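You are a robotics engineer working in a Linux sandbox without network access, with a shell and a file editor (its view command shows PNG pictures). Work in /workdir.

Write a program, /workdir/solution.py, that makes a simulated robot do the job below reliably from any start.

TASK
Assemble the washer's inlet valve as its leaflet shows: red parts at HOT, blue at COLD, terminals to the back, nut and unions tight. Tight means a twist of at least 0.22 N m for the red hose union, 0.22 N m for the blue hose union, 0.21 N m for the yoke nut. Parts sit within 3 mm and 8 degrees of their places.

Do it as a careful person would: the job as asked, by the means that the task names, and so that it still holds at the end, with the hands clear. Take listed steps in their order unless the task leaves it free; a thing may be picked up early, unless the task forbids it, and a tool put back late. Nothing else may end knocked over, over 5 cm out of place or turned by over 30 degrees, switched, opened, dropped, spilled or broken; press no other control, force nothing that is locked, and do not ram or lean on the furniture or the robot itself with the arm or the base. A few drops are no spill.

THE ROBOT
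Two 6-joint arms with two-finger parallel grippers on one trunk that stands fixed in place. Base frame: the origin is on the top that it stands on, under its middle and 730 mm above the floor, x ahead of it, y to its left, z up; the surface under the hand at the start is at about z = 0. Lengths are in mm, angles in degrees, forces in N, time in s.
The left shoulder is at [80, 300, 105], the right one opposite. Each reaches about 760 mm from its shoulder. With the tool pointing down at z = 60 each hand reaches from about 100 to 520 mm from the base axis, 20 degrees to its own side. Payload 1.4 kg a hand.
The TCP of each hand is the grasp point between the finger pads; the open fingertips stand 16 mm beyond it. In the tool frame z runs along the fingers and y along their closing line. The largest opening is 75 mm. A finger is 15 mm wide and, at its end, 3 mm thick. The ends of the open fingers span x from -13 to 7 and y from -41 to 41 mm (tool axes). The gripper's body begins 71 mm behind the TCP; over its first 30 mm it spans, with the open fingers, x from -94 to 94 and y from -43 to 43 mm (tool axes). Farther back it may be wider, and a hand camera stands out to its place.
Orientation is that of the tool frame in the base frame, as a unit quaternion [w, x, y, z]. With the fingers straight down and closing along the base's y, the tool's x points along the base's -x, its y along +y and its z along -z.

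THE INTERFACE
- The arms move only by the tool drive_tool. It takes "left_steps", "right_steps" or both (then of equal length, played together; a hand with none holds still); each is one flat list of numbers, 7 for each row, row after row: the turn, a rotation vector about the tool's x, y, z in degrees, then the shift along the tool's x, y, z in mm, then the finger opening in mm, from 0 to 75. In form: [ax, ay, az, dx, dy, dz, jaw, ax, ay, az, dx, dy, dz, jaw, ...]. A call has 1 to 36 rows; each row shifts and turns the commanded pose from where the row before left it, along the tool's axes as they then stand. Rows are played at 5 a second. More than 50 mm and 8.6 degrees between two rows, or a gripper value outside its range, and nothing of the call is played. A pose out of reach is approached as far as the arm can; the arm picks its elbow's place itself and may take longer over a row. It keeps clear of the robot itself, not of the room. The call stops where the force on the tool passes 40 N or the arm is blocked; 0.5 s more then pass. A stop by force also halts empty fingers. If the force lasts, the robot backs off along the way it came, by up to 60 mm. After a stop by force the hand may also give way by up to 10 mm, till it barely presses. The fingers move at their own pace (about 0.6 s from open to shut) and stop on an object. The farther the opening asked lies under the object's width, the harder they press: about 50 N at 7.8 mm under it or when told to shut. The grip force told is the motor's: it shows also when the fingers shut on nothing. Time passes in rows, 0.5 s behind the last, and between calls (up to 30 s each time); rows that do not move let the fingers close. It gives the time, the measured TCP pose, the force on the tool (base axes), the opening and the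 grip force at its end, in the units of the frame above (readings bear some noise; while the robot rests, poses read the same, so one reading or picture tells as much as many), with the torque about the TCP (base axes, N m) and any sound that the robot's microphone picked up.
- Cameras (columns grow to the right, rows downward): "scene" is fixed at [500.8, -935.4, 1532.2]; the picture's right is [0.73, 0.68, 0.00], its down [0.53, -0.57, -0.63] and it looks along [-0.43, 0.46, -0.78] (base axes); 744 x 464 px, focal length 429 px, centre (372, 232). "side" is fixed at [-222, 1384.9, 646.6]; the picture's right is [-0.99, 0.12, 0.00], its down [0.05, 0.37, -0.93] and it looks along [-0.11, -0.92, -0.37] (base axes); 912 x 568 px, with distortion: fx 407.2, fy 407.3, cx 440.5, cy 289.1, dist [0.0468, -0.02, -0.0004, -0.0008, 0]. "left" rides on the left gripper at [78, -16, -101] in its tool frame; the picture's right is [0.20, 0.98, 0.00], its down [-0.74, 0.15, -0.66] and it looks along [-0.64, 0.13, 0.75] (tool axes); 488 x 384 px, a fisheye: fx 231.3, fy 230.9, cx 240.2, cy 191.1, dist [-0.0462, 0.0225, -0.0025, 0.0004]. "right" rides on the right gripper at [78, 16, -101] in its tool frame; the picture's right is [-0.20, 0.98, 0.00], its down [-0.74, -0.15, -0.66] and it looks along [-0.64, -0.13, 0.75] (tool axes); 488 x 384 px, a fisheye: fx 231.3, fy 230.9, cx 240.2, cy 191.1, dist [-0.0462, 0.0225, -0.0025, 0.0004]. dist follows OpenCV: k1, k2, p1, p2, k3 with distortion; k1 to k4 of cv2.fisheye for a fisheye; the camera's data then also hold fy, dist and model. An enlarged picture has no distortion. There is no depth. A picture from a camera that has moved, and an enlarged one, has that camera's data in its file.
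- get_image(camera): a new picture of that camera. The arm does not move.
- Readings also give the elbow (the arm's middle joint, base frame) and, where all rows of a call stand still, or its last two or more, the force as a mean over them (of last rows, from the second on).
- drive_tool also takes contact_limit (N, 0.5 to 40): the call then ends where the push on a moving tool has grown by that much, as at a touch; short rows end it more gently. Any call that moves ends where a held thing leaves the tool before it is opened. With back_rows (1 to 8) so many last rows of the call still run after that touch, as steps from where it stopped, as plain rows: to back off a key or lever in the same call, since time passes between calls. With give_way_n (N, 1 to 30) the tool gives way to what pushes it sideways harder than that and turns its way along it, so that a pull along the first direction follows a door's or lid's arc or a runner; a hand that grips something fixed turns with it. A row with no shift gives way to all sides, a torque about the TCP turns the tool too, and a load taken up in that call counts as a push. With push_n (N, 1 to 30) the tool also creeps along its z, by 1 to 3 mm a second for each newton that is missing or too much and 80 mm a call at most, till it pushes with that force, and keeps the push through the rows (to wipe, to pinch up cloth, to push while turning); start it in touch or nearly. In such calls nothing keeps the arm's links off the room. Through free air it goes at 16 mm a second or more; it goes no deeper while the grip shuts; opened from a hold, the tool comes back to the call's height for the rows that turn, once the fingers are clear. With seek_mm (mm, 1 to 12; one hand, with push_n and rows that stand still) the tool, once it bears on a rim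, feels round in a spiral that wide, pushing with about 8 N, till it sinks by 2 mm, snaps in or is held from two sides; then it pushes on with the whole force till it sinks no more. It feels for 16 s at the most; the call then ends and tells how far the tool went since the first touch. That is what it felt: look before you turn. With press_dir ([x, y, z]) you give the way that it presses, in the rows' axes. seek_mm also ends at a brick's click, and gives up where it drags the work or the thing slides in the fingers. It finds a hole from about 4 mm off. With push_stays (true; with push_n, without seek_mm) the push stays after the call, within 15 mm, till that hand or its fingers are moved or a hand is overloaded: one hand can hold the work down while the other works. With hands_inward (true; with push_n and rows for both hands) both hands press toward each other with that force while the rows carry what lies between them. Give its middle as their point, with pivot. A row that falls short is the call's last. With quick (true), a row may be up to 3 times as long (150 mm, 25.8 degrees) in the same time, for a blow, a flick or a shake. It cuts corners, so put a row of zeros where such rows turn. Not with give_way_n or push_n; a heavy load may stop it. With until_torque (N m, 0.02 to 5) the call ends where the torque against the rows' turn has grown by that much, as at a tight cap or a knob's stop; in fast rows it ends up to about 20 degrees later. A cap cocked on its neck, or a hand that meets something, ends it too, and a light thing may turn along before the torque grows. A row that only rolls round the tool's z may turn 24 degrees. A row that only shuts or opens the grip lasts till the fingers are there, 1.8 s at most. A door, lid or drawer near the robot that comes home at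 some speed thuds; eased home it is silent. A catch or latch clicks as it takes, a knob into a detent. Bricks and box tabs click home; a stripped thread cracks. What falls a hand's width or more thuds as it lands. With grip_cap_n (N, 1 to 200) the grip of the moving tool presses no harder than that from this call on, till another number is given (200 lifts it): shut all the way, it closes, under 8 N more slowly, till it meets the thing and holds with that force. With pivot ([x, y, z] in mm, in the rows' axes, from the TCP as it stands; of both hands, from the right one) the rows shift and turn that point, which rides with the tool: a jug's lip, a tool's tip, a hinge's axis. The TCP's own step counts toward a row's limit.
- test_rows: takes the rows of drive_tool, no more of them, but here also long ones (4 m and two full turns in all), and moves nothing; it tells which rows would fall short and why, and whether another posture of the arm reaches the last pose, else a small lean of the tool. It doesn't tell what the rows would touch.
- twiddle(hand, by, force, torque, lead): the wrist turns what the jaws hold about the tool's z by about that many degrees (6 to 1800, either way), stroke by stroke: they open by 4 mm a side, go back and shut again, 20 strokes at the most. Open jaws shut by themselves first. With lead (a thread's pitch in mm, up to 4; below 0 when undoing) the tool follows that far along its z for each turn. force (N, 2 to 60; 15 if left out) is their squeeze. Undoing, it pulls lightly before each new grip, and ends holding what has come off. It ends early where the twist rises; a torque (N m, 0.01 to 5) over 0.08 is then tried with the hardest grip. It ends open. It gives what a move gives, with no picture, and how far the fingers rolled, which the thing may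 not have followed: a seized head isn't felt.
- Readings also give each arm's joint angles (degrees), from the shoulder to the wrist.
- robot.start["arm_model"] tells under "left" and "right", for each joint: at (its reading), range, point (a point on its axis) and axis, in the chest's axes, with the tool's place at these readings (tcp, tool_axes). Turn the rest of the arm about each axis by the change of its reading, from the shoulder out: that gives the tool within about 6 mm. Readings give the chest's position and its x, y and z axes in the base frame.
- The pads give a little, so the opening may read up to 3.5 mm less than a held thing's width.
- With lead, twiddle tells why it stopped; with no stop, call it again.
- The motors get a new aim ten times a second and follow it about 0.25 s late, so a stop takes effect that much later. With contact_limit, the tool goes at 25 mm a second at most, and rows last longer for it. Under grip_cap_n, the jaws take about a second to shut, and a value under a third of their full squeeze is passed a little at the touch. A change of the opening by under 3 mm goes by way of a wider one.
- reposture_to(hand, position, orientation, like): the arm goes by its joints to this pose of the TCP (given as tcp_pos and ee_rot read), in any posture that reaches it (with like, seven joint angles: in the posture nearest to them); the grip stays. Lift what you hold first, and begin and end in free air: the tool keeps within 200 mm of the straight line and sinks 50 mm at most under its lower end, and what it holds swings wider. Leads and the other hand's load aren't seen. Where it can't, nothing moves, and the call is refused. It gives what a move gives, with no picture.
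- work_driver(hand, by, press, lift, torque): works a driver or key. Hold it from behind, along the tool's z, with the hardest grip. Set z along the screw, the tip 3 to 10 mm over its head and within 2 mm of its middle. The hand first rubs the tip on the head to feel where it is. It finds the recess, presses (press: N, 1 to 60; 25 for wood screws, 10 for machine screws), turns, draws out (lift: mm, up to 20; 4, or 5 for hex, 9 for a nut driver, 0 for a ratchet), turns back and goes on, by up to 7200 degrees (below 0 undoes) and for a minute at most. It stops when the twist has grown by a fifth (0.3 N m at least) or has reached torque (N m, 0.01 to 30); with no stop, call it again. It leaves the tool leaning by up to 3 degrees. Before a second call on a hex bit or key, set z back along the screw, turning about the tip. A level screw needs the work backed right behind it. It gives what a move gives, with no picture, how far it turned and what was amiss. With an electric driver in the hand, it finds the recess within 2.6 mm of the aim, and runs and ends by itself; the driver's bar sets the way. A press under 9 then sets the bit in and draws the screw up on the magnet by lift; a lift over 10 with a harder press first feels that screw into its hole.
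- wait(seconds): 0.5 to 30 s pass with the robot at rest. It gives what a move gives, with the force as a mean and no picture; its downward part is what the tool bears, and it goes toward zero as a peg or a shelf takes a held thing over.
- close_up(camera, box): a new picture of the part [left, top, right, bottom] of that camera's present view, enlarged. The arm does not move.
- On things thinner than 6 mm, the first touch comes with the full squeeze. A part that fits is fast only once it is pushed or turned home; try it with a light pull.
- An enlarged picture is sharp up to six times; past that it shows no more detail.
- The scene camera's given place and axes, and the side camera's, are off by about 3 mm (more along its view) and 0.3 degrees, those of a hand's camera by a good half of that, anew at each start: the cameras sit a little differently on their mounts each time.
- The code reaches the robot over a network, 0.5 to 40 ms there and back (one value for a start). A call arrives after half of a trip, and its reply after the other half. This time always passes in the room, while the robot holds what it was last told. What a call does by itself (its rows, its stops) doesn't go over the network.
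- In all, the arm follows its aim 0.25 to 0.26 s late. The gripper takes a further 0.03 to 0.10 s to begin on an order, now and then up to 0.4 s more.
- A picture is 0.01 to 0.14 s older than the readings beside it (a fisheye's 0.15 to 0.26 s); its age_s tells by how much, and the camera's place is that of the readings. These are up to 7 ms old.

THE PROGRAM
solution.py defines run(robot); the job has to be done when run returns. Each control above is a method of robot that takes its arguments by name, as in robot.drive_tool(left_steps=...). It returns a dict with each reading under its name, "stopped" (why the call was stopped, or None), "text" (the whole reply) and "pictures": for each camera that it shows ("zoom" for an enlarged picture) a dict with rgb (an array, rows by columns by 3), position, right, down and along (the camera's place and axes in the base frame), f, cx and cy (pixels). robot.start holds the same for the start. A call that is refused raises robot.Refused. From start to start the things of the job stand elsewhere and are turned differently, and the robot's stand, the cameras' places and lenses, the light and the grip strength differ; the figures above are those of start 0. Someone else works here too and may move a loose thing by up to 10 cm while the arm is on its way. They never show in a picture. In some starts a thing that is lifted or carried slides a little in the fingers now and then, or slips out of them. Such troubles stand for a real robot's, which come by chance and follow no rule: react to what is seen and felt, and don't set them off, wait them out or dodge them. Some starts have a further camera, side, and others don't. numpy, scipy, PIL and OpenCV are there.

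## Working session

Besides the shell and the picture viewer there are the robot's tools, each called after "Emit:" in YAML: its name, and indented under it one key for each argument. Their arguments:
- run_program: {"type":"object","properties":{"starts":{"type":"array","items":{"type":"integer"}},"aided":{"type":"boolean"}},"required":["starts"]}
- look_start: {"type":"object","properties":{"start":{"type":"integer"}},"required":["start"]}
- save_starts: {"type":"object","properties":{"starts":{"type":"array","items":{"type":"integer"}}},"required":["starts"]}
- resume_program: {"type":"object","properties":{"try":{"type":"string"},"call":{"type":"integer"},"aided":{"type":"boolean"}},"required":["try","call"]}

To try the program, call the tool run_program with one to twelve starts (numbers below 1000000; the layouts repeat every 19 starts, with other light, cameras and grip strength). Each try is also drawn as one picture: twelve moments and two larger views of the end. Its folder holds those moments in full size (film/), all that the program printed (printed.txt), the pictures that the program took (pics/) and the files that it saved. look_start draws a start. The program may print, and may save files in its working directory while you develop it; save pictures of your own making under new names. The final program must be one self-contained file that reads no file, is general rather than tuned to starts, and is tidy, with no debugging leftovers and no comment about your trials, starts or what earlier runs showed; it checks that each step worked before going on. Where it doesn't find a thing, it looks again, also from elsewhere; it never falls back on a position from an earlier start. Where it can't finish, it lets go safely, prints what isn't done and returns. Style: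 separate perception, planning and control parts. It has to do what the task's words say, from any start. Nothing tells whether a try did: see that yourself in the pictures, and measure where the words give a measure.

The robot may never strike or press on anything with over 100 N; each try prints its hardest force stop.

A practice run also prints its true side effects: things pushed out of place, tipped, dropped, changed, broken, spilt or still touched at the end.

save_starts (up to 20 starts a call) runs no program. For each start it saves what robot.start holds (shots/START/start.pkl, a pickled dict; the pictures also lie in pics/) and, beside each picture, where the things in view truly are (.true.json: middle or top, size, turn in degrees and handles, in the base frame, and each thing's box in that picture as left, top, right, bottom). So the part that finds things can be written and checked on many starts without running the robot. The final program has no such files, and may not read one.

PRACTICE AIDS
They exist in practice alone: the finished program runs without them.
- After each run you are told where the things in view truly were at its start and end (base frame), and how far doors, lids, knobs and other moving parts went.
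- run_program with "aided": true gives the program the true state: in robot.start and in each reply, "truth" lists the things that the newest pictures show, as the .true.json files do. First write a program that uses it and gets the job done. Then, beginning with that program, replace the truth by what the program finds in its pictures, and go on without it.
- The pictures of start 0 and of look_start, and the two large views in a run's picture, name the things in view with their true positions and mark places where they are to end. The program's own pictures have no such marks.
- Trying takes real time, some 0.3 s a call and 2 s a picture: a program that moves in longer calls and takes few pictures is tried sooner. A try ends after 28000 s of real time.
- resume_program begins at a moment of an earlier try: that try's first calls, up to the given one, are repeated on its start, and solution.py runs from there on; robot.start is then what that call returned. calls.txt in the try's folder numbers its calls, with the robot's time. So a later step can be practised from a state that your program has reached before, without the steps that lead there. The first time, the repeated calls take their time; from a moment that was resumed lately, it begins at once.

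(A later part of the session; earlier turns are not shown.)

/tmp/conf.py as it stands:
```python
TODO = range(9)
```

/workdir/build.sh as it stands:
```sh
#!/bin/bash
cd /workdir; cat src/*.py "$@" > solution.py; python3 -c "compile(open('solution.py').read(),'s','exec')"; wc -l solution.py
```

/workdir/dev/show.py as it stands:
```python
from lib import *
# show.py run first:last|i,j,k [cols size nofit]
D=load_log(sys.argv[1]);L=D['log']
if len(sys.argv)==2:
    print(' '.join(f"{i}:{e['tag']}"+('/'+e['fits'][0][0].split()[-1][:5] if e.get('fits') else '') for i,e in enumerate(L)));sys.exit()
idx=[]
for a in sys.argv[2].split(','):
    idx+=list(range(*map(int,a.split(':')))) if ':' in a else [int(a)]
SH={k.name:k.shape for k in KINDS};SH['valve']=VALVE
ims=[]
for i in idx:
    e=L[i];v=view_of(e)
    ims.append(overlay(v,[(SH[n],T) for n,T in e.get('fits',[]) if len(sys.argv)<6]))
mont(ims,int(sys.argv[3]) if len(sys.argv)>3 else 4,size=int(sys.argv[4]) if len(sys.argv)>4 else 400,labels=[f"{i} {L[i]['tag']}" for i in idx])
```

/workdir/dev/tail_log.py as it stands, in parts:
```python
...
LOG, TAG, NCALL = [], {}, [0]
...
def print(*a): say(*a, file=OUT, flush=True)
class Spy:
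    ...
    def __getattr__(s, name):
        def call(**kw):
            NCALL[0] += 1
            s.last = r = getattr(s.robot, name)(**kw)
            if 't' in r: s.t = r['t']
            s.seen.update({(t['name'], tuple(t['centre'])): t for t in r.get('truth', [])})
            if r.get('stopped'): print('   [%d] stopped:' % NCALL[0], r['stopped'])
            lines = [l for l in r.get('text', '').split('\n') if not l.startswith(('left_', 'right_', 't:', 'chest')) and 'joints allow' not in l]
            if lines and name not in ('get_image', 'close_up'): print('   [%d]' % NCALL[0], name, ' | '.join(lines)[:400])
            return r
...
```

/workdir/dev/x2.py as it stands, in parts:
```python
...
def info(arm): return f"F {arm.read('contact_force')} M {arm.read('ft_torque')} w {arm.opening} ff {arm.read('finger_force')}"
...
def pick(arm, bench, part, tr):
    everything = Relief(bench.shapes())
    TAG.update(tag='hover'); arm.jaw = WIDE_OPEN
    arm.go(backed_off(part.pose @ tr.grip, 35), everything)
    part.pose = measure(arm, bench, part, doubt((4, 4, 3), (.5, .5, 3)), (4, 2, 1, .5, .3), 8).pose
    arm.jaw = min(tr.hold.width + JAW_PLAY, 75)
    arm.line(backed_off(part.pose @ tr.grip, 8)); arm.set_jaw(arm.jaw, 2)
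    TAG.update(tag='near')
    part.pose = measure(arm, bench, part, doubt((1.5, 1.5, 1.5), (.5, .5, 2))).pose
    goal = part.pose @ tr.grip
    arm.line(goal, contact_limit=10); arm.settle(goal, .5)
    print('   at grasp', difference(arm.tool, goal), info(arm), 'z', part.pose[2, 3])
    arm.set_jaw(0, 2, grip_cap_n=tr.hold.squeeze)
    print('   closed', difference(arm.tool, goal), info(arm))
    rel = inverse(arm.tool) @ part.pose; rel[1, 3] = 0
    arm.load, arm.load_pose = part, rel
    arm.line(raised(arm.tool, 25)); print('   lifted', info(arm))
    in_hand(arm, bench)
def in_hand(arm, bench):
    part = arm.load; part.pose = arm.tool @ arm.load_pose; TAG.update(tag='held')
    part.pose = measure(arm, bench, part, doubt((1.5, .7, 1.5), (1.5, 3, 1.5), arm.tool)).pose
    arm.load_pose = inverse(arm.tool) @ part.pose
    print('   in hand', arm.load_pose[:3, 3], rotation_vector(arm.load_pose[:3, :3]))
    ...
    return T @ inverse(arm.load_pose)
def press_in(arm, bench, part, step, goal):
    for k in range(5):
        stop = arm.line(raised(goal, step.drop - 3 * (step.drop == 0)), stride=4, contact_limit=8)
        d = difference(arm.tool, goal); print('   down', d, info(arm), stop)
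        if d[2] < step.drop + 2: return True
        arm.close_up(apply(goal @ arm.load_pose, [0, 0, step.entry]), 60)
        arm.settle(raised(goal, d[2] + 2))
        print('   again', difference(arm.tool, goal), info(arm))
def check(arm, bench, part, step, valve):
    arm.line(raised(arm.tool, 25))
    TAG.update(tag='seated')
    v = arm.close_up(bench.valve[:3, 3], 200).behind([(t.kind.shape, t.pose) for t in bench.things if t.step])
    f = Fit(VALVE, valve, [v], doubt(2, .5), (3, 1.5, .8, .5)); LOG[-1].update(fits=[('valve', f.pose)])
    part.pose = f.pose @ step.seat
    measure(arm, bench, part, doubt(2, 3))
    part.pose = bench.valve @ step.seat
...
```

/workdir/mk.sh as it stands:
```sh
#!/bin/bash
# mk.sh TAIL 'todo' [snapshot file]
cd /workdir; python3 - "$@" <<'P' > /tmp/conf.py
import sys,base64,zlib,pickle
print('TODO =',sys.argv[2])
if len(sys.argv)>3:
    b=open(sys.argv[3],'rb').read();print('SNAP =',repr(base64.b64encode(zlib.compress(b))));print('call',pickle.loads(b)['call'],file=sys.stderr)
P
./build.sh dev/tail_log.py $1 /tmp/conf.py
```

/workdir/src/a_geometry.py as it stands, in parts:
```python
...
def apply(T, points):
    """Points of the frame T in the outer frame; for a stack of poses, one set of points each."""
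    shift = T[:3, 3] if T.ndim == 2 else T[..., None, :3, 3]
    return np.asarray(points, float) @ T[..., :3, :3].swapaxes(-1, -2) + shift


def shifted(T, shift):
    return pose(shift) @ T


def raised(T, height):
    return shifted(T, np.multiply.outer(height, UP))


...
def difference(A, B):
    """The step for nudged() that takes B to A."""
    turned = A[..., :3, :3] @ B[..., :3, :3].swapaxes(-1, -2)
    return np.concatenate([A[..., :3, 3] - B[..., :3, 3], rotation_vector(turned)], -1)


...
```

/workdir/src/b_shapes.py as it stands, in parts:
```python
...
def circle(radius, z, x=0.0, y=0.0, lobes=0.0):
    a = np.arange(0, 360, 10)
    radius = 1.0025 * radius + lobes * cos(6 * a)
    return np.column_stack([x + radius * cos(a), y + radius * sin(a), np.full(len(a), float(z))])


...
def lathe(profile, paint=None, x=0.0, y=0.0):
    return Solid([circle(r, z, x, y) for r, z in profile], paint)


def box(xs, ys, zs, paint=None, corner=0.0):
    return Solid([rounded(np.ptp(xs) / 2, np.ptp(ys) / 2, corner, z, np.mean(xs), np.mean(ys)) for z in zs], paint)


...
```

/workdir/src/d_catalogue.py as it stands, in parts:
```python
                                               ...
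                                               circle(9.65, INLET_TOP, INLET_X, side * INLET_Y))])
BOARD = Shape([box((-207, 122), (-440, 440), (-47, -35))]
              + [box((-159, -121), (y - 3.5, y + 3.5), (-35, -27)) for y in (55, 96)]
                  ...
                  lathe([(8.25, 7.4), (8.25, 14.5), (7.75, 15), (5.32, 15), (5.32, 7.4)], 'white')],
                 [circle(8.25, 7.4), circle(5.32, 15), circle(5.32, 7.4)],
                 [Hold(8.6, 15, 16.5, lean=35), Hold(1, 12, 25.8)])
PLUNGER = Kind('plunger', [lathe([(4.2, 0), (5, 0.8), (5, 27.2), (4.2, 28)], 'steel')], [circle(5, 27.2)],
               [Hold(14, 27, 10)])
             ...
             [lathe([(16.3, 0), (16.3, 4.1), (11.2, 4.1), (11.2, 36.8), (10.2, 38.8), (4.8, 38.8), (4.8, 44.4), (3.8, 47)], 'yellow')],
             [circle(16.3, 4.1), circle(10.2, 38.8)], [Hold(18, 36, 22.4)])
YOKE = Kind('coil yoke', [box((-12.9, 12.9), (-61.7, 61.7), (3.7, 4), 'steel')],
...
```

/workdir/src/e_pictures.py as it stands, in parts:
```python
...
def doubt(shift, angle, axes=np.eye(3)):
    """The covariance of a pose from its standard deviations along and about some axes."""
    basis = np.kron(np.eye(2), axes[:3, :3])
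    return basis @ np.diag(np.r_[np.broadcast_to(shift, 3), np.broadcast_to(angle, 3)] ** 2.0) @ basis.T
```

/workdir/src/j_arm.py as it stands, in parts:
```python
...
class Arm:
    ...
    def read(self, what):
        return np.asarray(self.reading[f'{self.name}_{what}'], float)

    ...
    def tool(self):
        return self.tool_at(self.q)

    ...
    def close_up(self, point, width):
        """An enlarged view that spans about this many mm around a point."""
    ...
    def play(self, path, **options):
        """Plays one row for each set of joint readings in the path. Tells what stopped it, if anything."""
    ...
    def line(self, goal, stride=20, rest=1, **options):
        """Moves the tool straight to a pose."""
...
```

View /tmp/m.png

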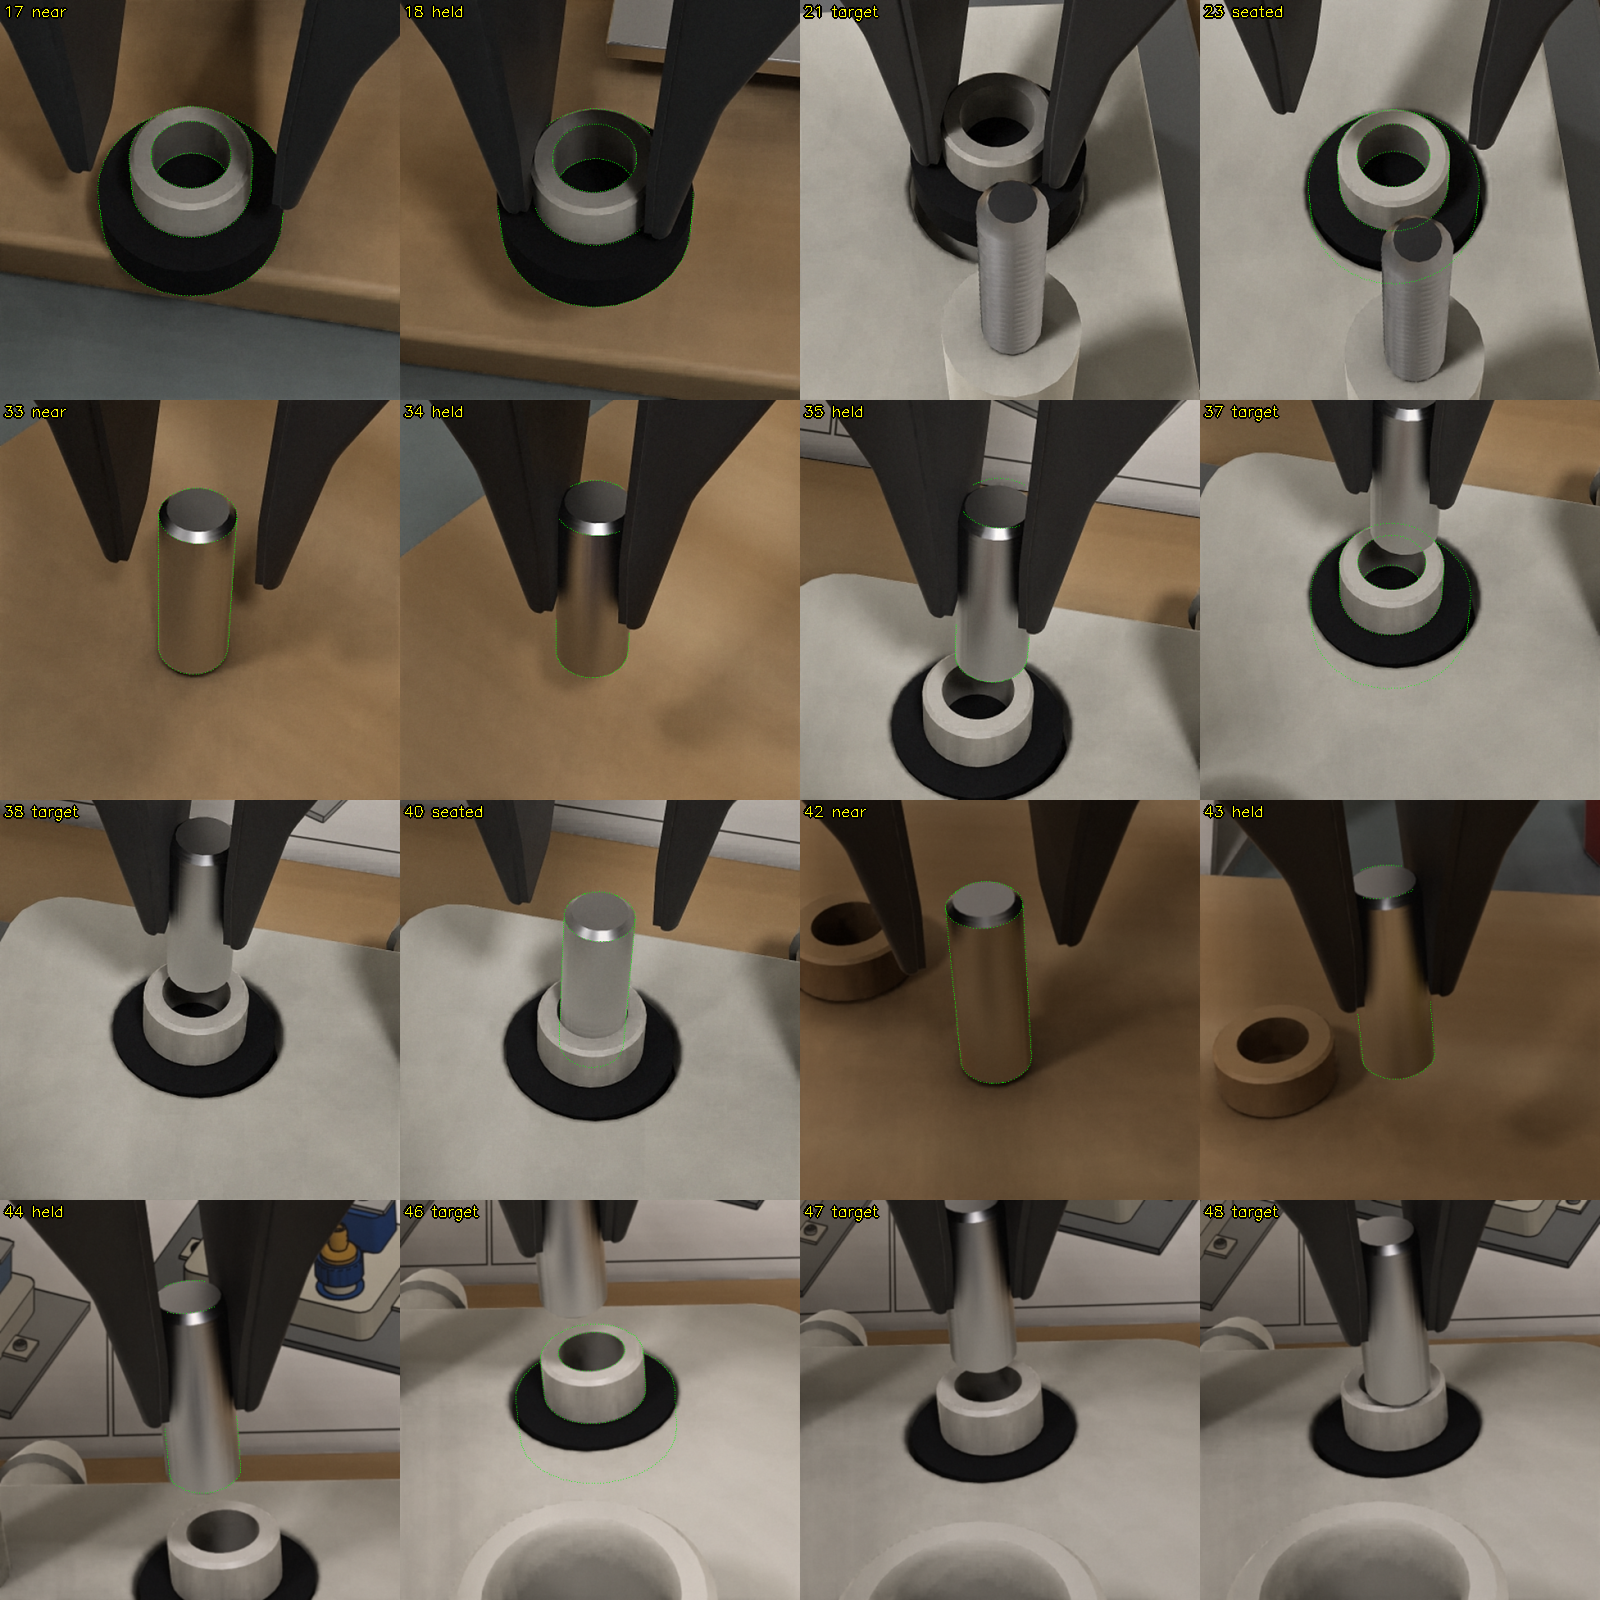

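```bash
cd /workdir; export OMP_NUM_THREADS=1 OPENBLAS_NUM_THREADS=1
python3 - <<'E'
p='/workdir/src/d_catalogue.py';s=open(p).read()
s=s.replace("""[lathe([(4.2, 0), (5, 0.8), (5, 27.2), (4.2, 28)], 'steel')], [circle(5, 27.2)],""","""[lathe([(4, 0), (5, 1), (5, 27), (4, 28)], 'steel')], [circle(5, 27), circle(4, 28)],""")
s=s.replace("[circle(8.25, 7.4), circle(5.32, 15), circle(5.32, 7.4)]","[circle(8.25, 7.4), circle(8.25, 14.5), circle(5.32, 15), circle(5.32, 7.4)]")
open(p,'w').write(s)
p='/workdir/dev/tail_log.py';s=open(p).read()
s=s.replace("print('   [%d] stopped:' % NCALL[0], r['stopped'])","print('   [%d] stopped:' % (s.base + NCALL[0]), 'touch' if 'as much as was asked' in r['stopped'] else r['stopped'])")
s=s.replace("and 'joints allow' not in l]","and 'joints allow' not in l and l != r.get('stopped')]").replace("print('   [%d]' % NCALL[0], name","print('   [%d]' % (s.base + NCALL[0]), name")
open(p,'w').write(s)
p='/workdir/dev/x2.py';s=open(p).read()
s=s.replace("doubt((1.5, .7, 1.5), (1.5, 3, 1.5), arm.tool))","doubt((.3, .2, .3), (.5, .7, .5), arm.tool), (1, .5, .3))")
s=s.replace("info(arm), stop)","info(arm))")
open(p,'w').write(s)
E
./mk.sh dev/x2.py 'range(3,9)' runs/013_start5/snap_2.pkl
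```

```text
1223 solution.pycall 116
```

Emit:
resume_program:
  try: "013_start5"
  call: 116
  aided: true

```text
start 5: the program ran to its end; ended at 198 s after 83 calls; force stops 0; side effects: iv guide0 is still touched; picture: runs/014_start5/film.png
truly, at the start (base frame, mm): diaphragm middle [172.0, 203.0, 20.0], turned 45.0 degrees; plunger middle [312.0, 455.0, 26.0], turned 177.0 degrees; plunger guide middle [295.0, 287.0, 35.0], turned -127.0 degrees; red coil middle [521.0, -253.0, 17.0], turned 119.0 degrees; strainer middle [481.0, 439.0, 28.0], turned -52.0 degrees; hose washer middle [239.0, 260.0, 22.0], turned -90.0 degrees; diaphragm middle [141.0, -66.0, 8.0], turned -53.0 degrees; plunger middle [409.0, -207.0, 26.0], turned -38.0 degrees; plunger guide middle [396.0, -265.0, 35.0], turned -112.0 degrees; blue coil middle [262.0, 408.0, 29.0], turned -84.0 degrees; strainer middle [173.0, 100.0, 28.0], turned -62.0 degrees; coil yoke middle [229.0, 145.0, 22.0], turned -90.0 degrees; red hose union middle [192.0, -209.0, 35.0], turned -175.0 degrees; blue hose union middle [341.0, 395.0, 35.0], turned -61.0 degrees; yoke nut middle [244.0, 30.0, 21.0], turned -151.0 degrees; valve body middle [372.0, 70.0, 60.0], turned -90.0 degrees
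truly, at the end (base frame, mm): diaphragm middle [399.0, 110.0, 48.0], turned 124.0 degrees; plunger middle [399.0, 110.0, 62.0], turned 150.0 degrees; plunger guide middle [401.0, 112.0, 81.0], turned -127.0 degrees; red coil middle [521.0, -253.0, 17.0], turned 119.0 degrees; strainer middle [481.0, 439.0, 28.0], turned -52.0 degrees; hose washer middle [239.0, 260.0, 22.0], turned -90.0 degrees; diaphragm middle [400.0, 30.0, 48.0], turned -120.0 degrees; plunger guide middle [396.0, -265.0, 35.0], turned -112.0 degrees; blue coil middle [262.0, 408.0, 29.0], turned -84.0 degrees; strainer middle [173.0, 100.0, 28.0], turned -62.0 degrees; coil yoke middle [229.0, 145.0, 22.0], turned -90.0 degrees; red hose union middle [192.0, -209.0, 35.0], turned -175.0 degrees; blue hose union middle [341.0, 395.0, 35.0], turned -62.0 degrees; yoke nut middle [244.0, 30.0, 21.0], turned -151.0 degrees; valve body middle [372.0, 70.0, 60.0], turned -90.0 degrees; inlet valve board middle [329.0, 70.0, 12.0], turned -90.0 degrees
```

```bash
cd /workdir; cut -c1-170 runs/014_start5/out.txt
```

```text
== plunger right True lean 20
   fit hover plunger 0.53 [-0.57 -0.42 -1.02  0.22  0.33  0.78]
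   fit near plunger 0.64 [ 0.41 -0.06  0.1   0.11 -0.13  1.05]
   at grasp [ 0.2   0.01 -0.36  0.09  0.05  0.07] F [-0.9  0.2  0.5] M [-0.01 -0.01 -0.03] w 17.5 ff 0.0 z 11.079268773500218
   closed [ 0.6   0.82 -0.26  0.05  0.02  0.31] F [-0.5  0.5 -0.1] M [ 0.   -0.01  0.  ] w 8.6 ff 35.2
   lifted F [ 0.3  0.4 -1.3] M [ 0.02 -0.04  0.  ] w 8.6 ff 35.2
   fit held plunger 0.61 [ 0.32  0.16  0.34 -0.01  0.1   0.03]
   in hand [ 7.69  0.02 29.53] [  81.36 -140.11  -14.44]
   fit held plunger 0.64 [-0.06 -0.    0.03 -0.01  0.09  0.  ]
   in hand [ 7.74  0.03 29.48] [  81.31 -140.04  -14.47]
   valve 0.77 [ 0.51 -0.2   0.85  0.15 -0.16 -0.02]
   onto 0.61 [ 0.14 -0.25 -0.03  0.03  0.53  1.19]
   above [-0.3   0.09 10.05  0.21 -0.41 -0.19] F [3.8 3.8 0.4] M [0.   0.01 0.01] w 8.6 ff 35.1
   down [ 0.78 -0.04 -0.36  0.05 -0.32  0.01] F [ 0.5 -0.7  1. ] M [-0.05  0.04 -0.04] w 8.6 ff 35.5
   released F [-3.  -2.2 -0.3] M [0.   0.04 0.01] w 16.6 ff 0.1
   fit seated plunger 0.62 [0.84 0.19 0.24 0.19 0.01 0.11]
SNAP 3 140 t 144.0 real 205
== plunger guide left True lean 15
   fit hover plunger guide 0.49 [-1.43  0.54  0.08  0.17 -2.01  4.08]
   fit near plunger guide 0.47 [-0.42 -0.61  0.28 -0.1   0.81  1.97]
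   at grasp [ 0.26  0.15 -0.84  0.03  0.38  0.16] F [-2.3  0.4 -0.4] M [ 0.02 -0.05  0.02] w 29.4 ff 0.1 z 12.353972624502763
   closed [-0.54 -0.06 -0.74  0.01  0.38  0.27] F [2.4 0.1 0. ] M [0.02 0.04 0.03] w 21.9 ff 25.9
   lifted F [ 0.  -0.6 -1.1] M [-0.03 -0.03  0.  ] w 21.9 ff 26.0
   fit held plunger guide 0.46 [-0.89 -0.1  -0.02 -0.05  0.12 -0.19]
   in hand [ 6.65 -0.11 33.5 ] [149.   -85.25 -19.33]
   fit held plunger guide 0.42 [-0.01 -0.01 -0.04  0.16  0.11  0.06]
   in hand [ 6.67 -0.12 33.54] [148.8  -85.21 -19.33]
   valve 0.83 [ 0.85  1.47 -0.04  0.05 -0.37  0.13]
   onto 0.69 [0.1  0.48 0.   0.58 0.22 0.04]
   above [ 0.63 -0.12 30.88 -0.05 -0.1  -0.11] F [-3.1  0.7 -1.9] M [ 0.   -0.02  0.02] w 21.9 ff 26.5
   [167] stopped: touch
   down [ 0.26  0.24  9.49 -0.06 -0.22  0.  ] F [-2.6  1.9 -0.5] M [ 0.05 -0.02  0.03] w 21.9 ff 25.7
   again [-0.43 -0.19 11.66  0.05  0.01  0.02] F [ 0.8 -0.7  0.7] M [-0.01  0.06  0.02] w 21.9 ff 26.2
   [174] stopped: touch
   down [-0.53 -0.17  8.77  0.07 -0.1  -0.1 ] F [-4.7  2.9 -1.7] M [-0.06 -0.01 -0.05] w 21.9 ff 25.8
   again [ 0.68 -0.18 10.46  0.07  0.01 -0.1 ] F [ 3.8 -2.6  0.8] M [ 0.06  0.07 -0.01] w 21.9 ff 26.1
   [181] stopped: touch
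   down [ 0.37  0.15  8.98 -0.17 -0.1  -0.02] F [-3.7  2.5 -0.8] M [ 0.02 -0.02  0.05] w 21.9 ff 25.8
   again [-0.03  0.33 11.78 -0.19 -0.1   0.1 ] F [ 1.8 -1.3  0.3] M [0.02 0.03 0.  ] w 21.9 ff 26.0
   [188] stopped: touch
   down [-0.43 -0.15  8.99 -0.3  -0.1   0.08] F [-2.9  2.5 -1. ] M [0.01 0.   0.  ] w 21.9 ff 26.1
   again [-0.21  0.54 10.86 -0.2   0.24  0.21] F [ 1.4 -1.1 -0.8] M [0.04 0.03 0.02] w 21.9 ff 25.9
   [195] stopped: touch
   down [ 0.37  0.05  9.19 -0.27 -0.1  -0.14] F [-5.   2.5 -1.7] M [ 0.01 -0.04  0.02] w 21.9 ff 25.9
   again [-0.13  0.11 10.76  0.16  0.01  0.03] F [-2.5  1.7 -1.2] M [ 0.   -0.01 -0.04] w 21.9 ff 25.9
Traceback (most recent call last):
  File "solution.py", line 1217, in run
    try: experiment(Spy(robot))
         ~~~~~~~~~~^^^^^^^^^^^^
  File "solution.py", line 1215, in experiment
    install(cal, arms, bench, STEPS[i]); snapshot(i, robot, cal, arms, bench)
    ~~~~~~~^^^^^^^^^^^^^^^^^^^^^^^^^^^^
  File "solution.py", line 1207, in install
    elif not press_in(arm, bench, part, step, goal): raise Trouble('not in')
                                                     ^^^^^^^^^^^^^^^^^^^^^^^
<run_path>.Trouble: not in
```

```bash
cd /workdir/dev; export OMP_NUM_THREADS=1 OPENBLAS_NUM_THREADS=1; python3 show.py 014;python3 show.py 014 9,10,11,12,14,15,16,20 4 400
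```

```text
0:hover/plung 1:near/plung 2:held/plung 3:held/plung 4:target/valve 5:target/diaph 6:target 7:seated/valve 8:seated/plung 9:hover/guide 10:near/guide 11:held/guide 12:held/guide 13:target/valve 14:target/plung 15:target 16:target 17:target 18:target 19:target 20:target
```

View /tmp/m.png

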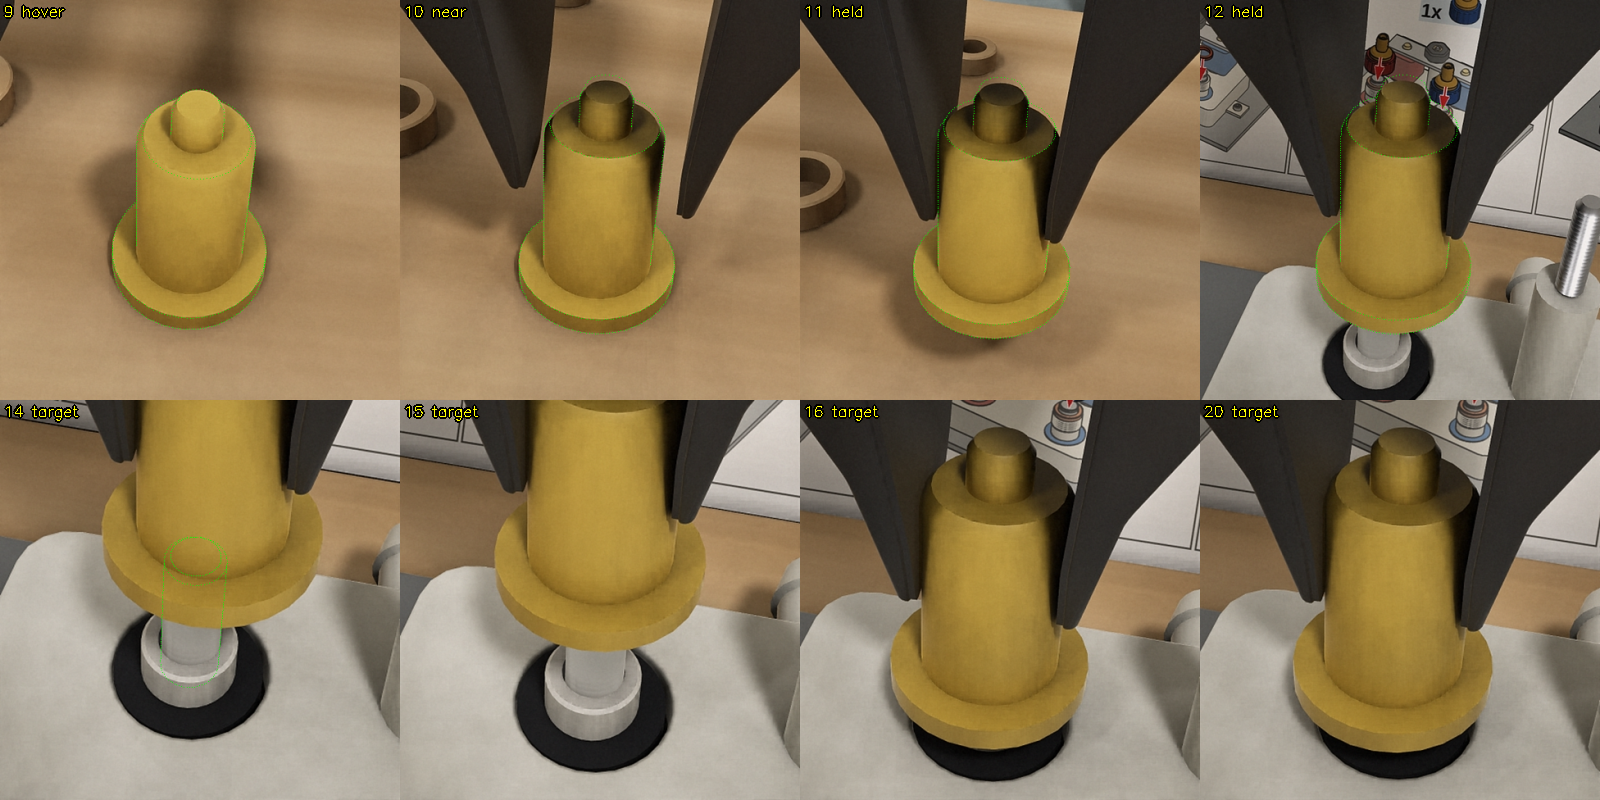

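```bash
cd /workdir; export OMP_NUM_THREADS=1 OPENBLAS_NUM_THREADS=1
python3 - <<'E'
p='/workdir/dev/x2.py';s=open(p).read()
a=s.index('def press_in');b=s.index('def check')
s=s[:a]+'''def press_in(arm, bench, part, step, goal):
    for k in range(3):
        stop = arm.line(raised(goal, step.drop - 4 * (step.drop == 0)), stride=4, contact_limit=8)
        d = difference(arm.tool, goal); print('   down', d, info(arm))
        if d[2] < step.drop + 2: return True
        arm.close_up(apply(goal @ arm.load_pose, [0, 0, step.entry]), 60)
        t = arm.robot.t
        arm.play([arm.q] * 4, push_n=8, seek_mm=4, press_dir=(-arm.tool[2, :3]).tolist())
        d = difference(arm.tool, goal); print('   sought', d, info(arm), arm.robot.t - t)
        arm.close_up(apply(goal @ arm.load_pose, [0, 0, step.entry]), 60)
        if d[2] < step.drop + 2: return True
        goal = shifted(goal, [d[0], d[1], 0])
'''+s[b:]
open(p,'w').write(s)
p='/workdir/src/d_catalogue.py';s=open(p).read()
s=s.replace("box((-207, 122), (-440, 440)","box((-205, 125), (-440, 440)")
s=s.replace("[circle(16.3, 4.1), circle(10.2, 38.8)]","[circle(16.3, 4.1), circle(10.2, 38.8), circle(3.8, 47)]")
open(p,'w').write(s)
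E
./mk.sh dev/x2.py 'range(4,9)' runs/014_start5/snap_3.pkl
```

```text
1227 solution.pycall 140
```

Emit:
resume_program:
  try: "014_start5"
  call: 140
  aided: true

```text
start 5: the program ran to its end; ended at 298 s after 104 calls; force stops 0; side effects: none; picture: runs/015_start5/film.png
truly, at the start (base frame, mm): diaphragm middle [172.0, 203.0, 20.0], turned 45.0 degrees; plunger middle [312.0, 455.0, 26.0], turned 177.0 degrees; plunger guide middle [295.0, 287.0, 35.0], turned -127.0 degrees; red coil middle [521.0, -253.0, 17.0], turned 119.0 degrees; strainer middle [481.0, 439.0, 28.0], turned -52.0 degrees; hose washer middle [239.0, 260.0, 22.0], turned -90.0 degrees; diaphragm middle [141.0, -66.0, 8.0], turned -53.0 degrees; plunger middle [409.0, -207.0, 26.0], turned -38.0 degrees; plunger guide middle [396.0, -265.0, 35.0], turned -112.0 degrees; blue coil middle [262.0, 408.0, 29.0], turned -84.0 degrees; strainer middle [173.0, 100.0, 28.0], turned -62.0 degrees; coil yoke middle [229.0, 145.0, 22.0], turned -90.0 degrees; red hose union middle [192.0, -209.0, 35.0], turned -175.0 degrees; blue hose union middle [341.0, 395.0, 35.0], turned -61.0 degrees; yoke nut middle [244.0, 30.0, 21.0], turned -151.0 degrees; valve body middle [372.0, 70.0, 60.0], turned -90.0 degrees
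truly, at the end (base frame, mm): diaphragm middle [399.0, 111.0, 48.0], turned 122.0 degrees; plunger middle [399.0, 111.0, 62.0], turned 149.0 degrees; plunger guide middle [399.0, 111.0, 71.0], turned -129.0 degrees; red coil middle [406.0, 111.0, 69.0], turned -90.0 degrees; strainer middle [481.0, 439.0, 28.0], turned -52.0 degrees; hose washer middle [239.0, 260.0, 22.0], turned -90.0 degrees; diaphragm middle [400.0, 30.0, 48.0], turned -118.0 degrees; plunger middle [400.0, 30.0, 62.0], turned -45.0 degrees; plunger guide middle [401.0, 30.0, 71.0], turned -40.0 degrees; blue coil middle [263.0, 408.0, 29.0], turned -84.0 degrees; strainer middle [173.0, 100.0, 28.0], turned -62.0 degrees; coil yoke middle [229.0, 145.0, 22.0], turned -90.0 degrees; red hose union middle [192.0, -209.0, 35.0], turned -175.0 degrees; blue hose union middle [341.0, 395.0, 35.0], turned -61.0 degrees; yoke nut middle [244.0, 30.0, 21.0], turned -151.0 degrees; valve body middle [372.0, 70.0, 60.0], turned -90.0 degrees
```

```bash
cd /workdir; cut -c1-330 runs/015_start5/out.txt | grep -v 'in hand\|lifted\|released'
```

```text
== plunger guide left True lean 15
   fit hover plunger guide 0.45 [-1.99  0.33 -0.51  0.12 -2.19  2.48]
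   fit near plunger guide 0.39 [ 1.14 -0.1   0.06 -0.03 -0.63  4.84]
   at grasp [ 0.44  0.09  0.14 -0.03  0.05 -0.07] F [ 1.  -0.6  1. ] M [ 0.    0.04 -0.04] w 29.4 ff 0.0 z 11.54594560383642
   closed [-0.06  0.17 -1.06  0.16 -0.07  0.2 ] F [2.3 0.  0.6] M [ 0.02  0.06 -0.05] w 21.8 ff 26.0
   fit held plunger guide 0.41 [-0.32 -0.13  0.52 -0.    1.51 -0.26]
   fit held plunger guide 0.4 [-0.19  0.    0.23  0.06 -0.11 -0.18]
   valve 0.83 [ 0.78  1.07  0.11 -0.06 -0.38  0.25]
   onto 0.76 [-0.06  0.44  0.    0.34 -0.01  0.01]
   above [ 0.42  0.41 31.41  0.05 -0.19 -0.13] F [-2.2  0.3 -0.9] M [0.02 0.   0.  ] w 21.8 ff 26.2
   [163] stopped: touch
   down [-0.24  0.19  7.91  0.05 -0.19 -0.13] F [-4.9  1.3 -2. ] M [ 0.01 -0.02  0.03] w 21.8 ff 25.6
   [165] drive_tool the left tool went since the first touch: [0.0, 0.2, -0.2]
   sought [-0.95  1.74  0.06 -1.32 -2.38  0.58] F [ 1.4 -2.3  7.7] M [ 0.09 -0.01  0.01] w 21.8 ff 25.8 17.599999999999994
   fit seated plunger guide 0.47 [-0.93  1.15  1.8  -2.31 -1.15  1.67]
SNAP 4 170 t 187.9 real 119
== plunger guide right True lean 20
   fit hover plunger guide 0.38 [-1.24 -0.68 -0.02  0.13 -0.69 -3.17]
   fit near plunger guide 0.4 [ 0.2   0.6   0.12  0.06 -0.54 -2.25]
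   at grasp [ 0.13 -0.01 -0.3  -0.07  0.27 -0.32] F [-2.  -0.3  0.6] M [0.04 0.01 0.05] w 29.3 ff 0.1 z 12.093941356409609
   closed [-0.29  0.41 -0.69 -0.17  0.03 -0.34] F [ 3.4 -0.6  0.1] M [-0.01  0.05  0.01] w 21.9 ff 26.2
   fit held plunger guide 0.27 [-0.09  0.24 -0.07 -0.14 -0.02 -0.13]
   fit held plunger guide 0.38 [ 0.13  0.08 -0.16 -0.1  -0.05 -0.12]
   valve 0.68 [ 0.5   0.37  1.05  0.36 -0.21 -0.07]
   onto 0.45 [ 0.94  0.02 -0.   -0.68  0.81 -0.12]
   above [-0.01 -0.21 31.45 -0.04  0.07 -0.14] F [ 0.  -1.1  0.2] M [ 0.01  0.02 -0.01] w 21.9 ff 26.1
   [193] stopped: touch
   down [-0.48 -0.03 14.75 -0.17  0.25 -0.11] F [-2.5 -2.8 -2.1] M [ 0.05  0.03 -0.02] w 21.9 ff 26.1
   [195] drive_tool the right tool went since the first touch: [0.5, -0.4, -0.4]
   sought [-0.45 -0.83 -1.63  0.97 -0.1  -0.9 ] F [-3.3 -3.3  8.6] M [-0.02  0.01  0.07] w 21.9 ff 25.9 18.0
   fit seated plunger guide 0.47 [ 1.4  -0.52  1.12  0.77 -0.17  0.84]
SNAP 5 200 t 231.8 real 217
== red coil right False lean 15
   fit hover red coil 0.5 [ 0.2   0.3   0.13  0.55 -0.35  0.02]
   fit near red coil 0.48 [-0.01 -0.34 -0.04  0.13  0.09  0.01]
   at grasp [ 0.16  0.27  0.38  0.27 -0.1   0.05] F [-0.4  0.4  1.1] M [-0.04  0.03 -0.05] w 44.8 ff 0.0 z 0.09102148294503805
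   closed [ 0.86  1.19 -0.43  0.13 -0.01  0.04] F [ 4.6 -0.6  2.9] M [0.01 0.11 0.02] w 37.6 ff 26.2
   fit held red coil 0.4 [-0.14 -0.3  -0.38 -0.32 -0.01  0.12]
   fit held red coil 0.36 [ 0.13 -0.01  0.11  0.27 -0.21 -0.13]
   [213] stopped: touch
   staged [ 0.4   0.41 -0.09  0.35 -0.17 -0.17] F [-1.3 -1.9  0. ] M [0.   0.03 0.01] w 37.6 ff 25.5
== red coil left True lean 20
   fit hover red coil 0.68 [ 1.32 -1.05  1.01 -0.74 -0.24 -0.21]
   fit near red coil 0.62 [-0.17  0.77 -0.26 -0.05  0.22  0.3 ]
   at grasp [ 0.13  0.18  0.01 -0.15 -0.17 -0.44] F [-0.5  0.1  0.9] M [ 0.07 -0.02 -0.03] w 44.7 ff 0.0 z 12.7465557116136
   closed [ 0.05  0.1  -0.69 -0.32  0.16 -0.42] F [ 0.7 -1.2  1.8] M [ 0.11 -0.06  0.03] w 37.6 ff 26.1
   fit held red coil 0.55 [-0.2  -0.31  0.27 -0.19  0.54 -0.48]
   fit held red coil 0.63 [-0.13 -0.03 -0.02  0.06  0.39 -0.12]
   valve 0.81 [ 0.27  0.3   0.32  0.05 -0.29 -0.1 ]
   onto 0.72 [-1.31  1.06  1.79  0.09 -0.63  3.25]
   above [ 0.31 -0.35 44.75 -0.   -0.03 -0.  ] F [0.3 0.5 0.2] M [-0.04  0.04 -0.04] w 37.6 ff 25.7
   [237] stopped: touch
   down [-0.18  0.03 34.37 -0.02 -0.27  0.11] F [-2.7  2.5 -3. ] M [-0.06 -0.02 -0.01] w 37.6 ff 26.4
   [239] drive_tool the left tool went since the first touch: [0.0, -0.4, 0.2]
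   sought [-0.11  1.84 -0.15 -0.41 -1.99 -0.32] F [-1.   0.4  7.7] M [ 0.01  0.09 -0.02] w 37.6 ff 26.1 19.19999999999999
   fit seated red coil 0.69 [-0.68  1.26  1.03  0.18  0.03 -0.18]
SNAP 6 244 t 298.0 real 392
== blue coil left True lean 20
Traceback (most recent call last):
  File "solution.py", line 1221, in run
    try: experiment(Spy(robot))
         ~~~~~~~~~~^^^^^^^^^^^^
  File "solution.py", line 1219, in experiment
    install(cal, arms, bench, STEPS[i]); snapshot(i, robot, cal, arms, bench)
    ~~~~~~~^^^^^^^^^^^^^^^^^^^^^^^^^^^^
  File "solution.py", line 1203, in install
    pick(arm, bench, part, tr)
    ~~~~^^^^^^^^^^^^^^^^^^^^^^
  File "solution.py", line 1119, in pick
    arm.go(backed_off(part.pose @ tr.grip, 35), everything)
    ~~~~~~^^^^^^^^^^^^^^^^^^^^^^^^^^^^^^^^^^^^^^^^^^^^^^^^^
  File "solution.py", line 1001, in go
    raise Trouble('there is no clear way')
<run_path>.Trouble: there is no clear way
```

```bash
cd /workdir/dev; export OMP_NUM_THREADS=1 OPENBLAS_NUM_THREADS=1; python3 show.py 015;python3 show.py 015 1,10,20,30,32,36,39,40 4 400 no; cp /tmp/m.png /tmp/m1.png; python3 show.py 015 4,15,25,38 2 700
```

```text
0:hover/guide 1:near/guide 2:held/guide 3:held/guide 4:target/valve 5:target/plung 6:target 7:target 8:target 9:seated/valve 10:seated/guide 11:hover/guide 12:near/guide 13:held/guide 14:held/guide 15:target/valve 16:target/plung 17:target 18:target 19:target 20:seated/valve 21:seated/guide 22:hover/coil 23:near/coil 24:held/coil 25:held/coil 26:hover/coil 27:near/coil 28:held/coil 29:held/coil 30:target/valve 31:target/guide 32:target 33:target 34:target 35:seated/valve 36:seated/coilTraceback (most recent call last):
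  File "/workdir/dev/show.py", line 12, in <module>
    e=L[i];v=view_of(e)
      ~^^^
IndexError: list index out of range
Traceback (most recent call last):
  File "/workdir/dev/show.py", line 12, in <module>
    e=L[i];v=view_of(e)
      ~^^^
IndexError: list index out of range
```

View /tmp/m1.png

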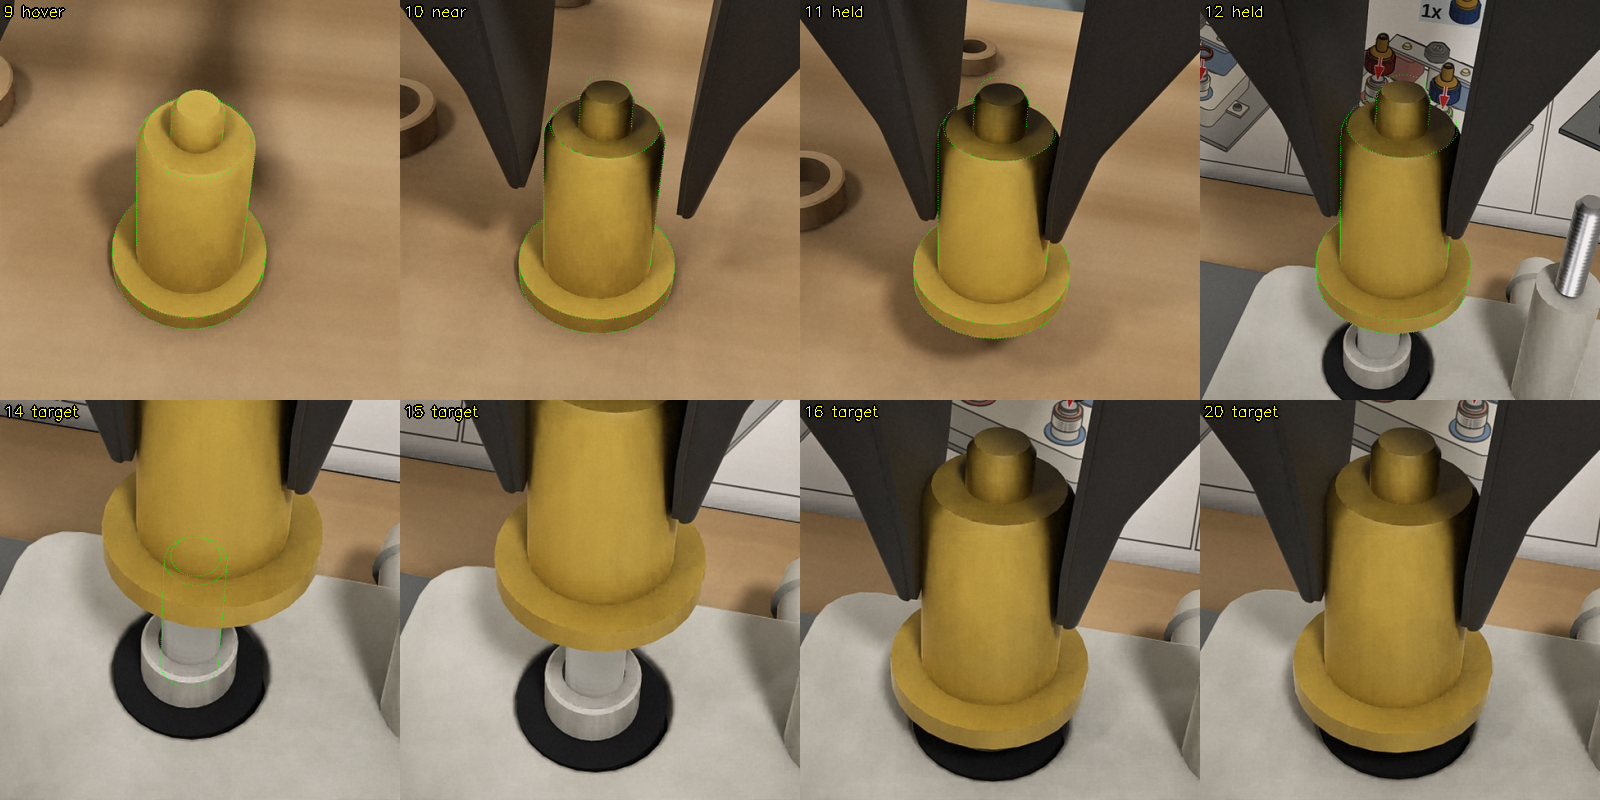

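```bash
cd /workdir/dev; export OMP_NUM_THREADS=1 OPENBLAS_NUM_THREADS=1; python3 show.py 015 10,21,23,27,4,30,31,36 4 440
```

```text
(no output)
```

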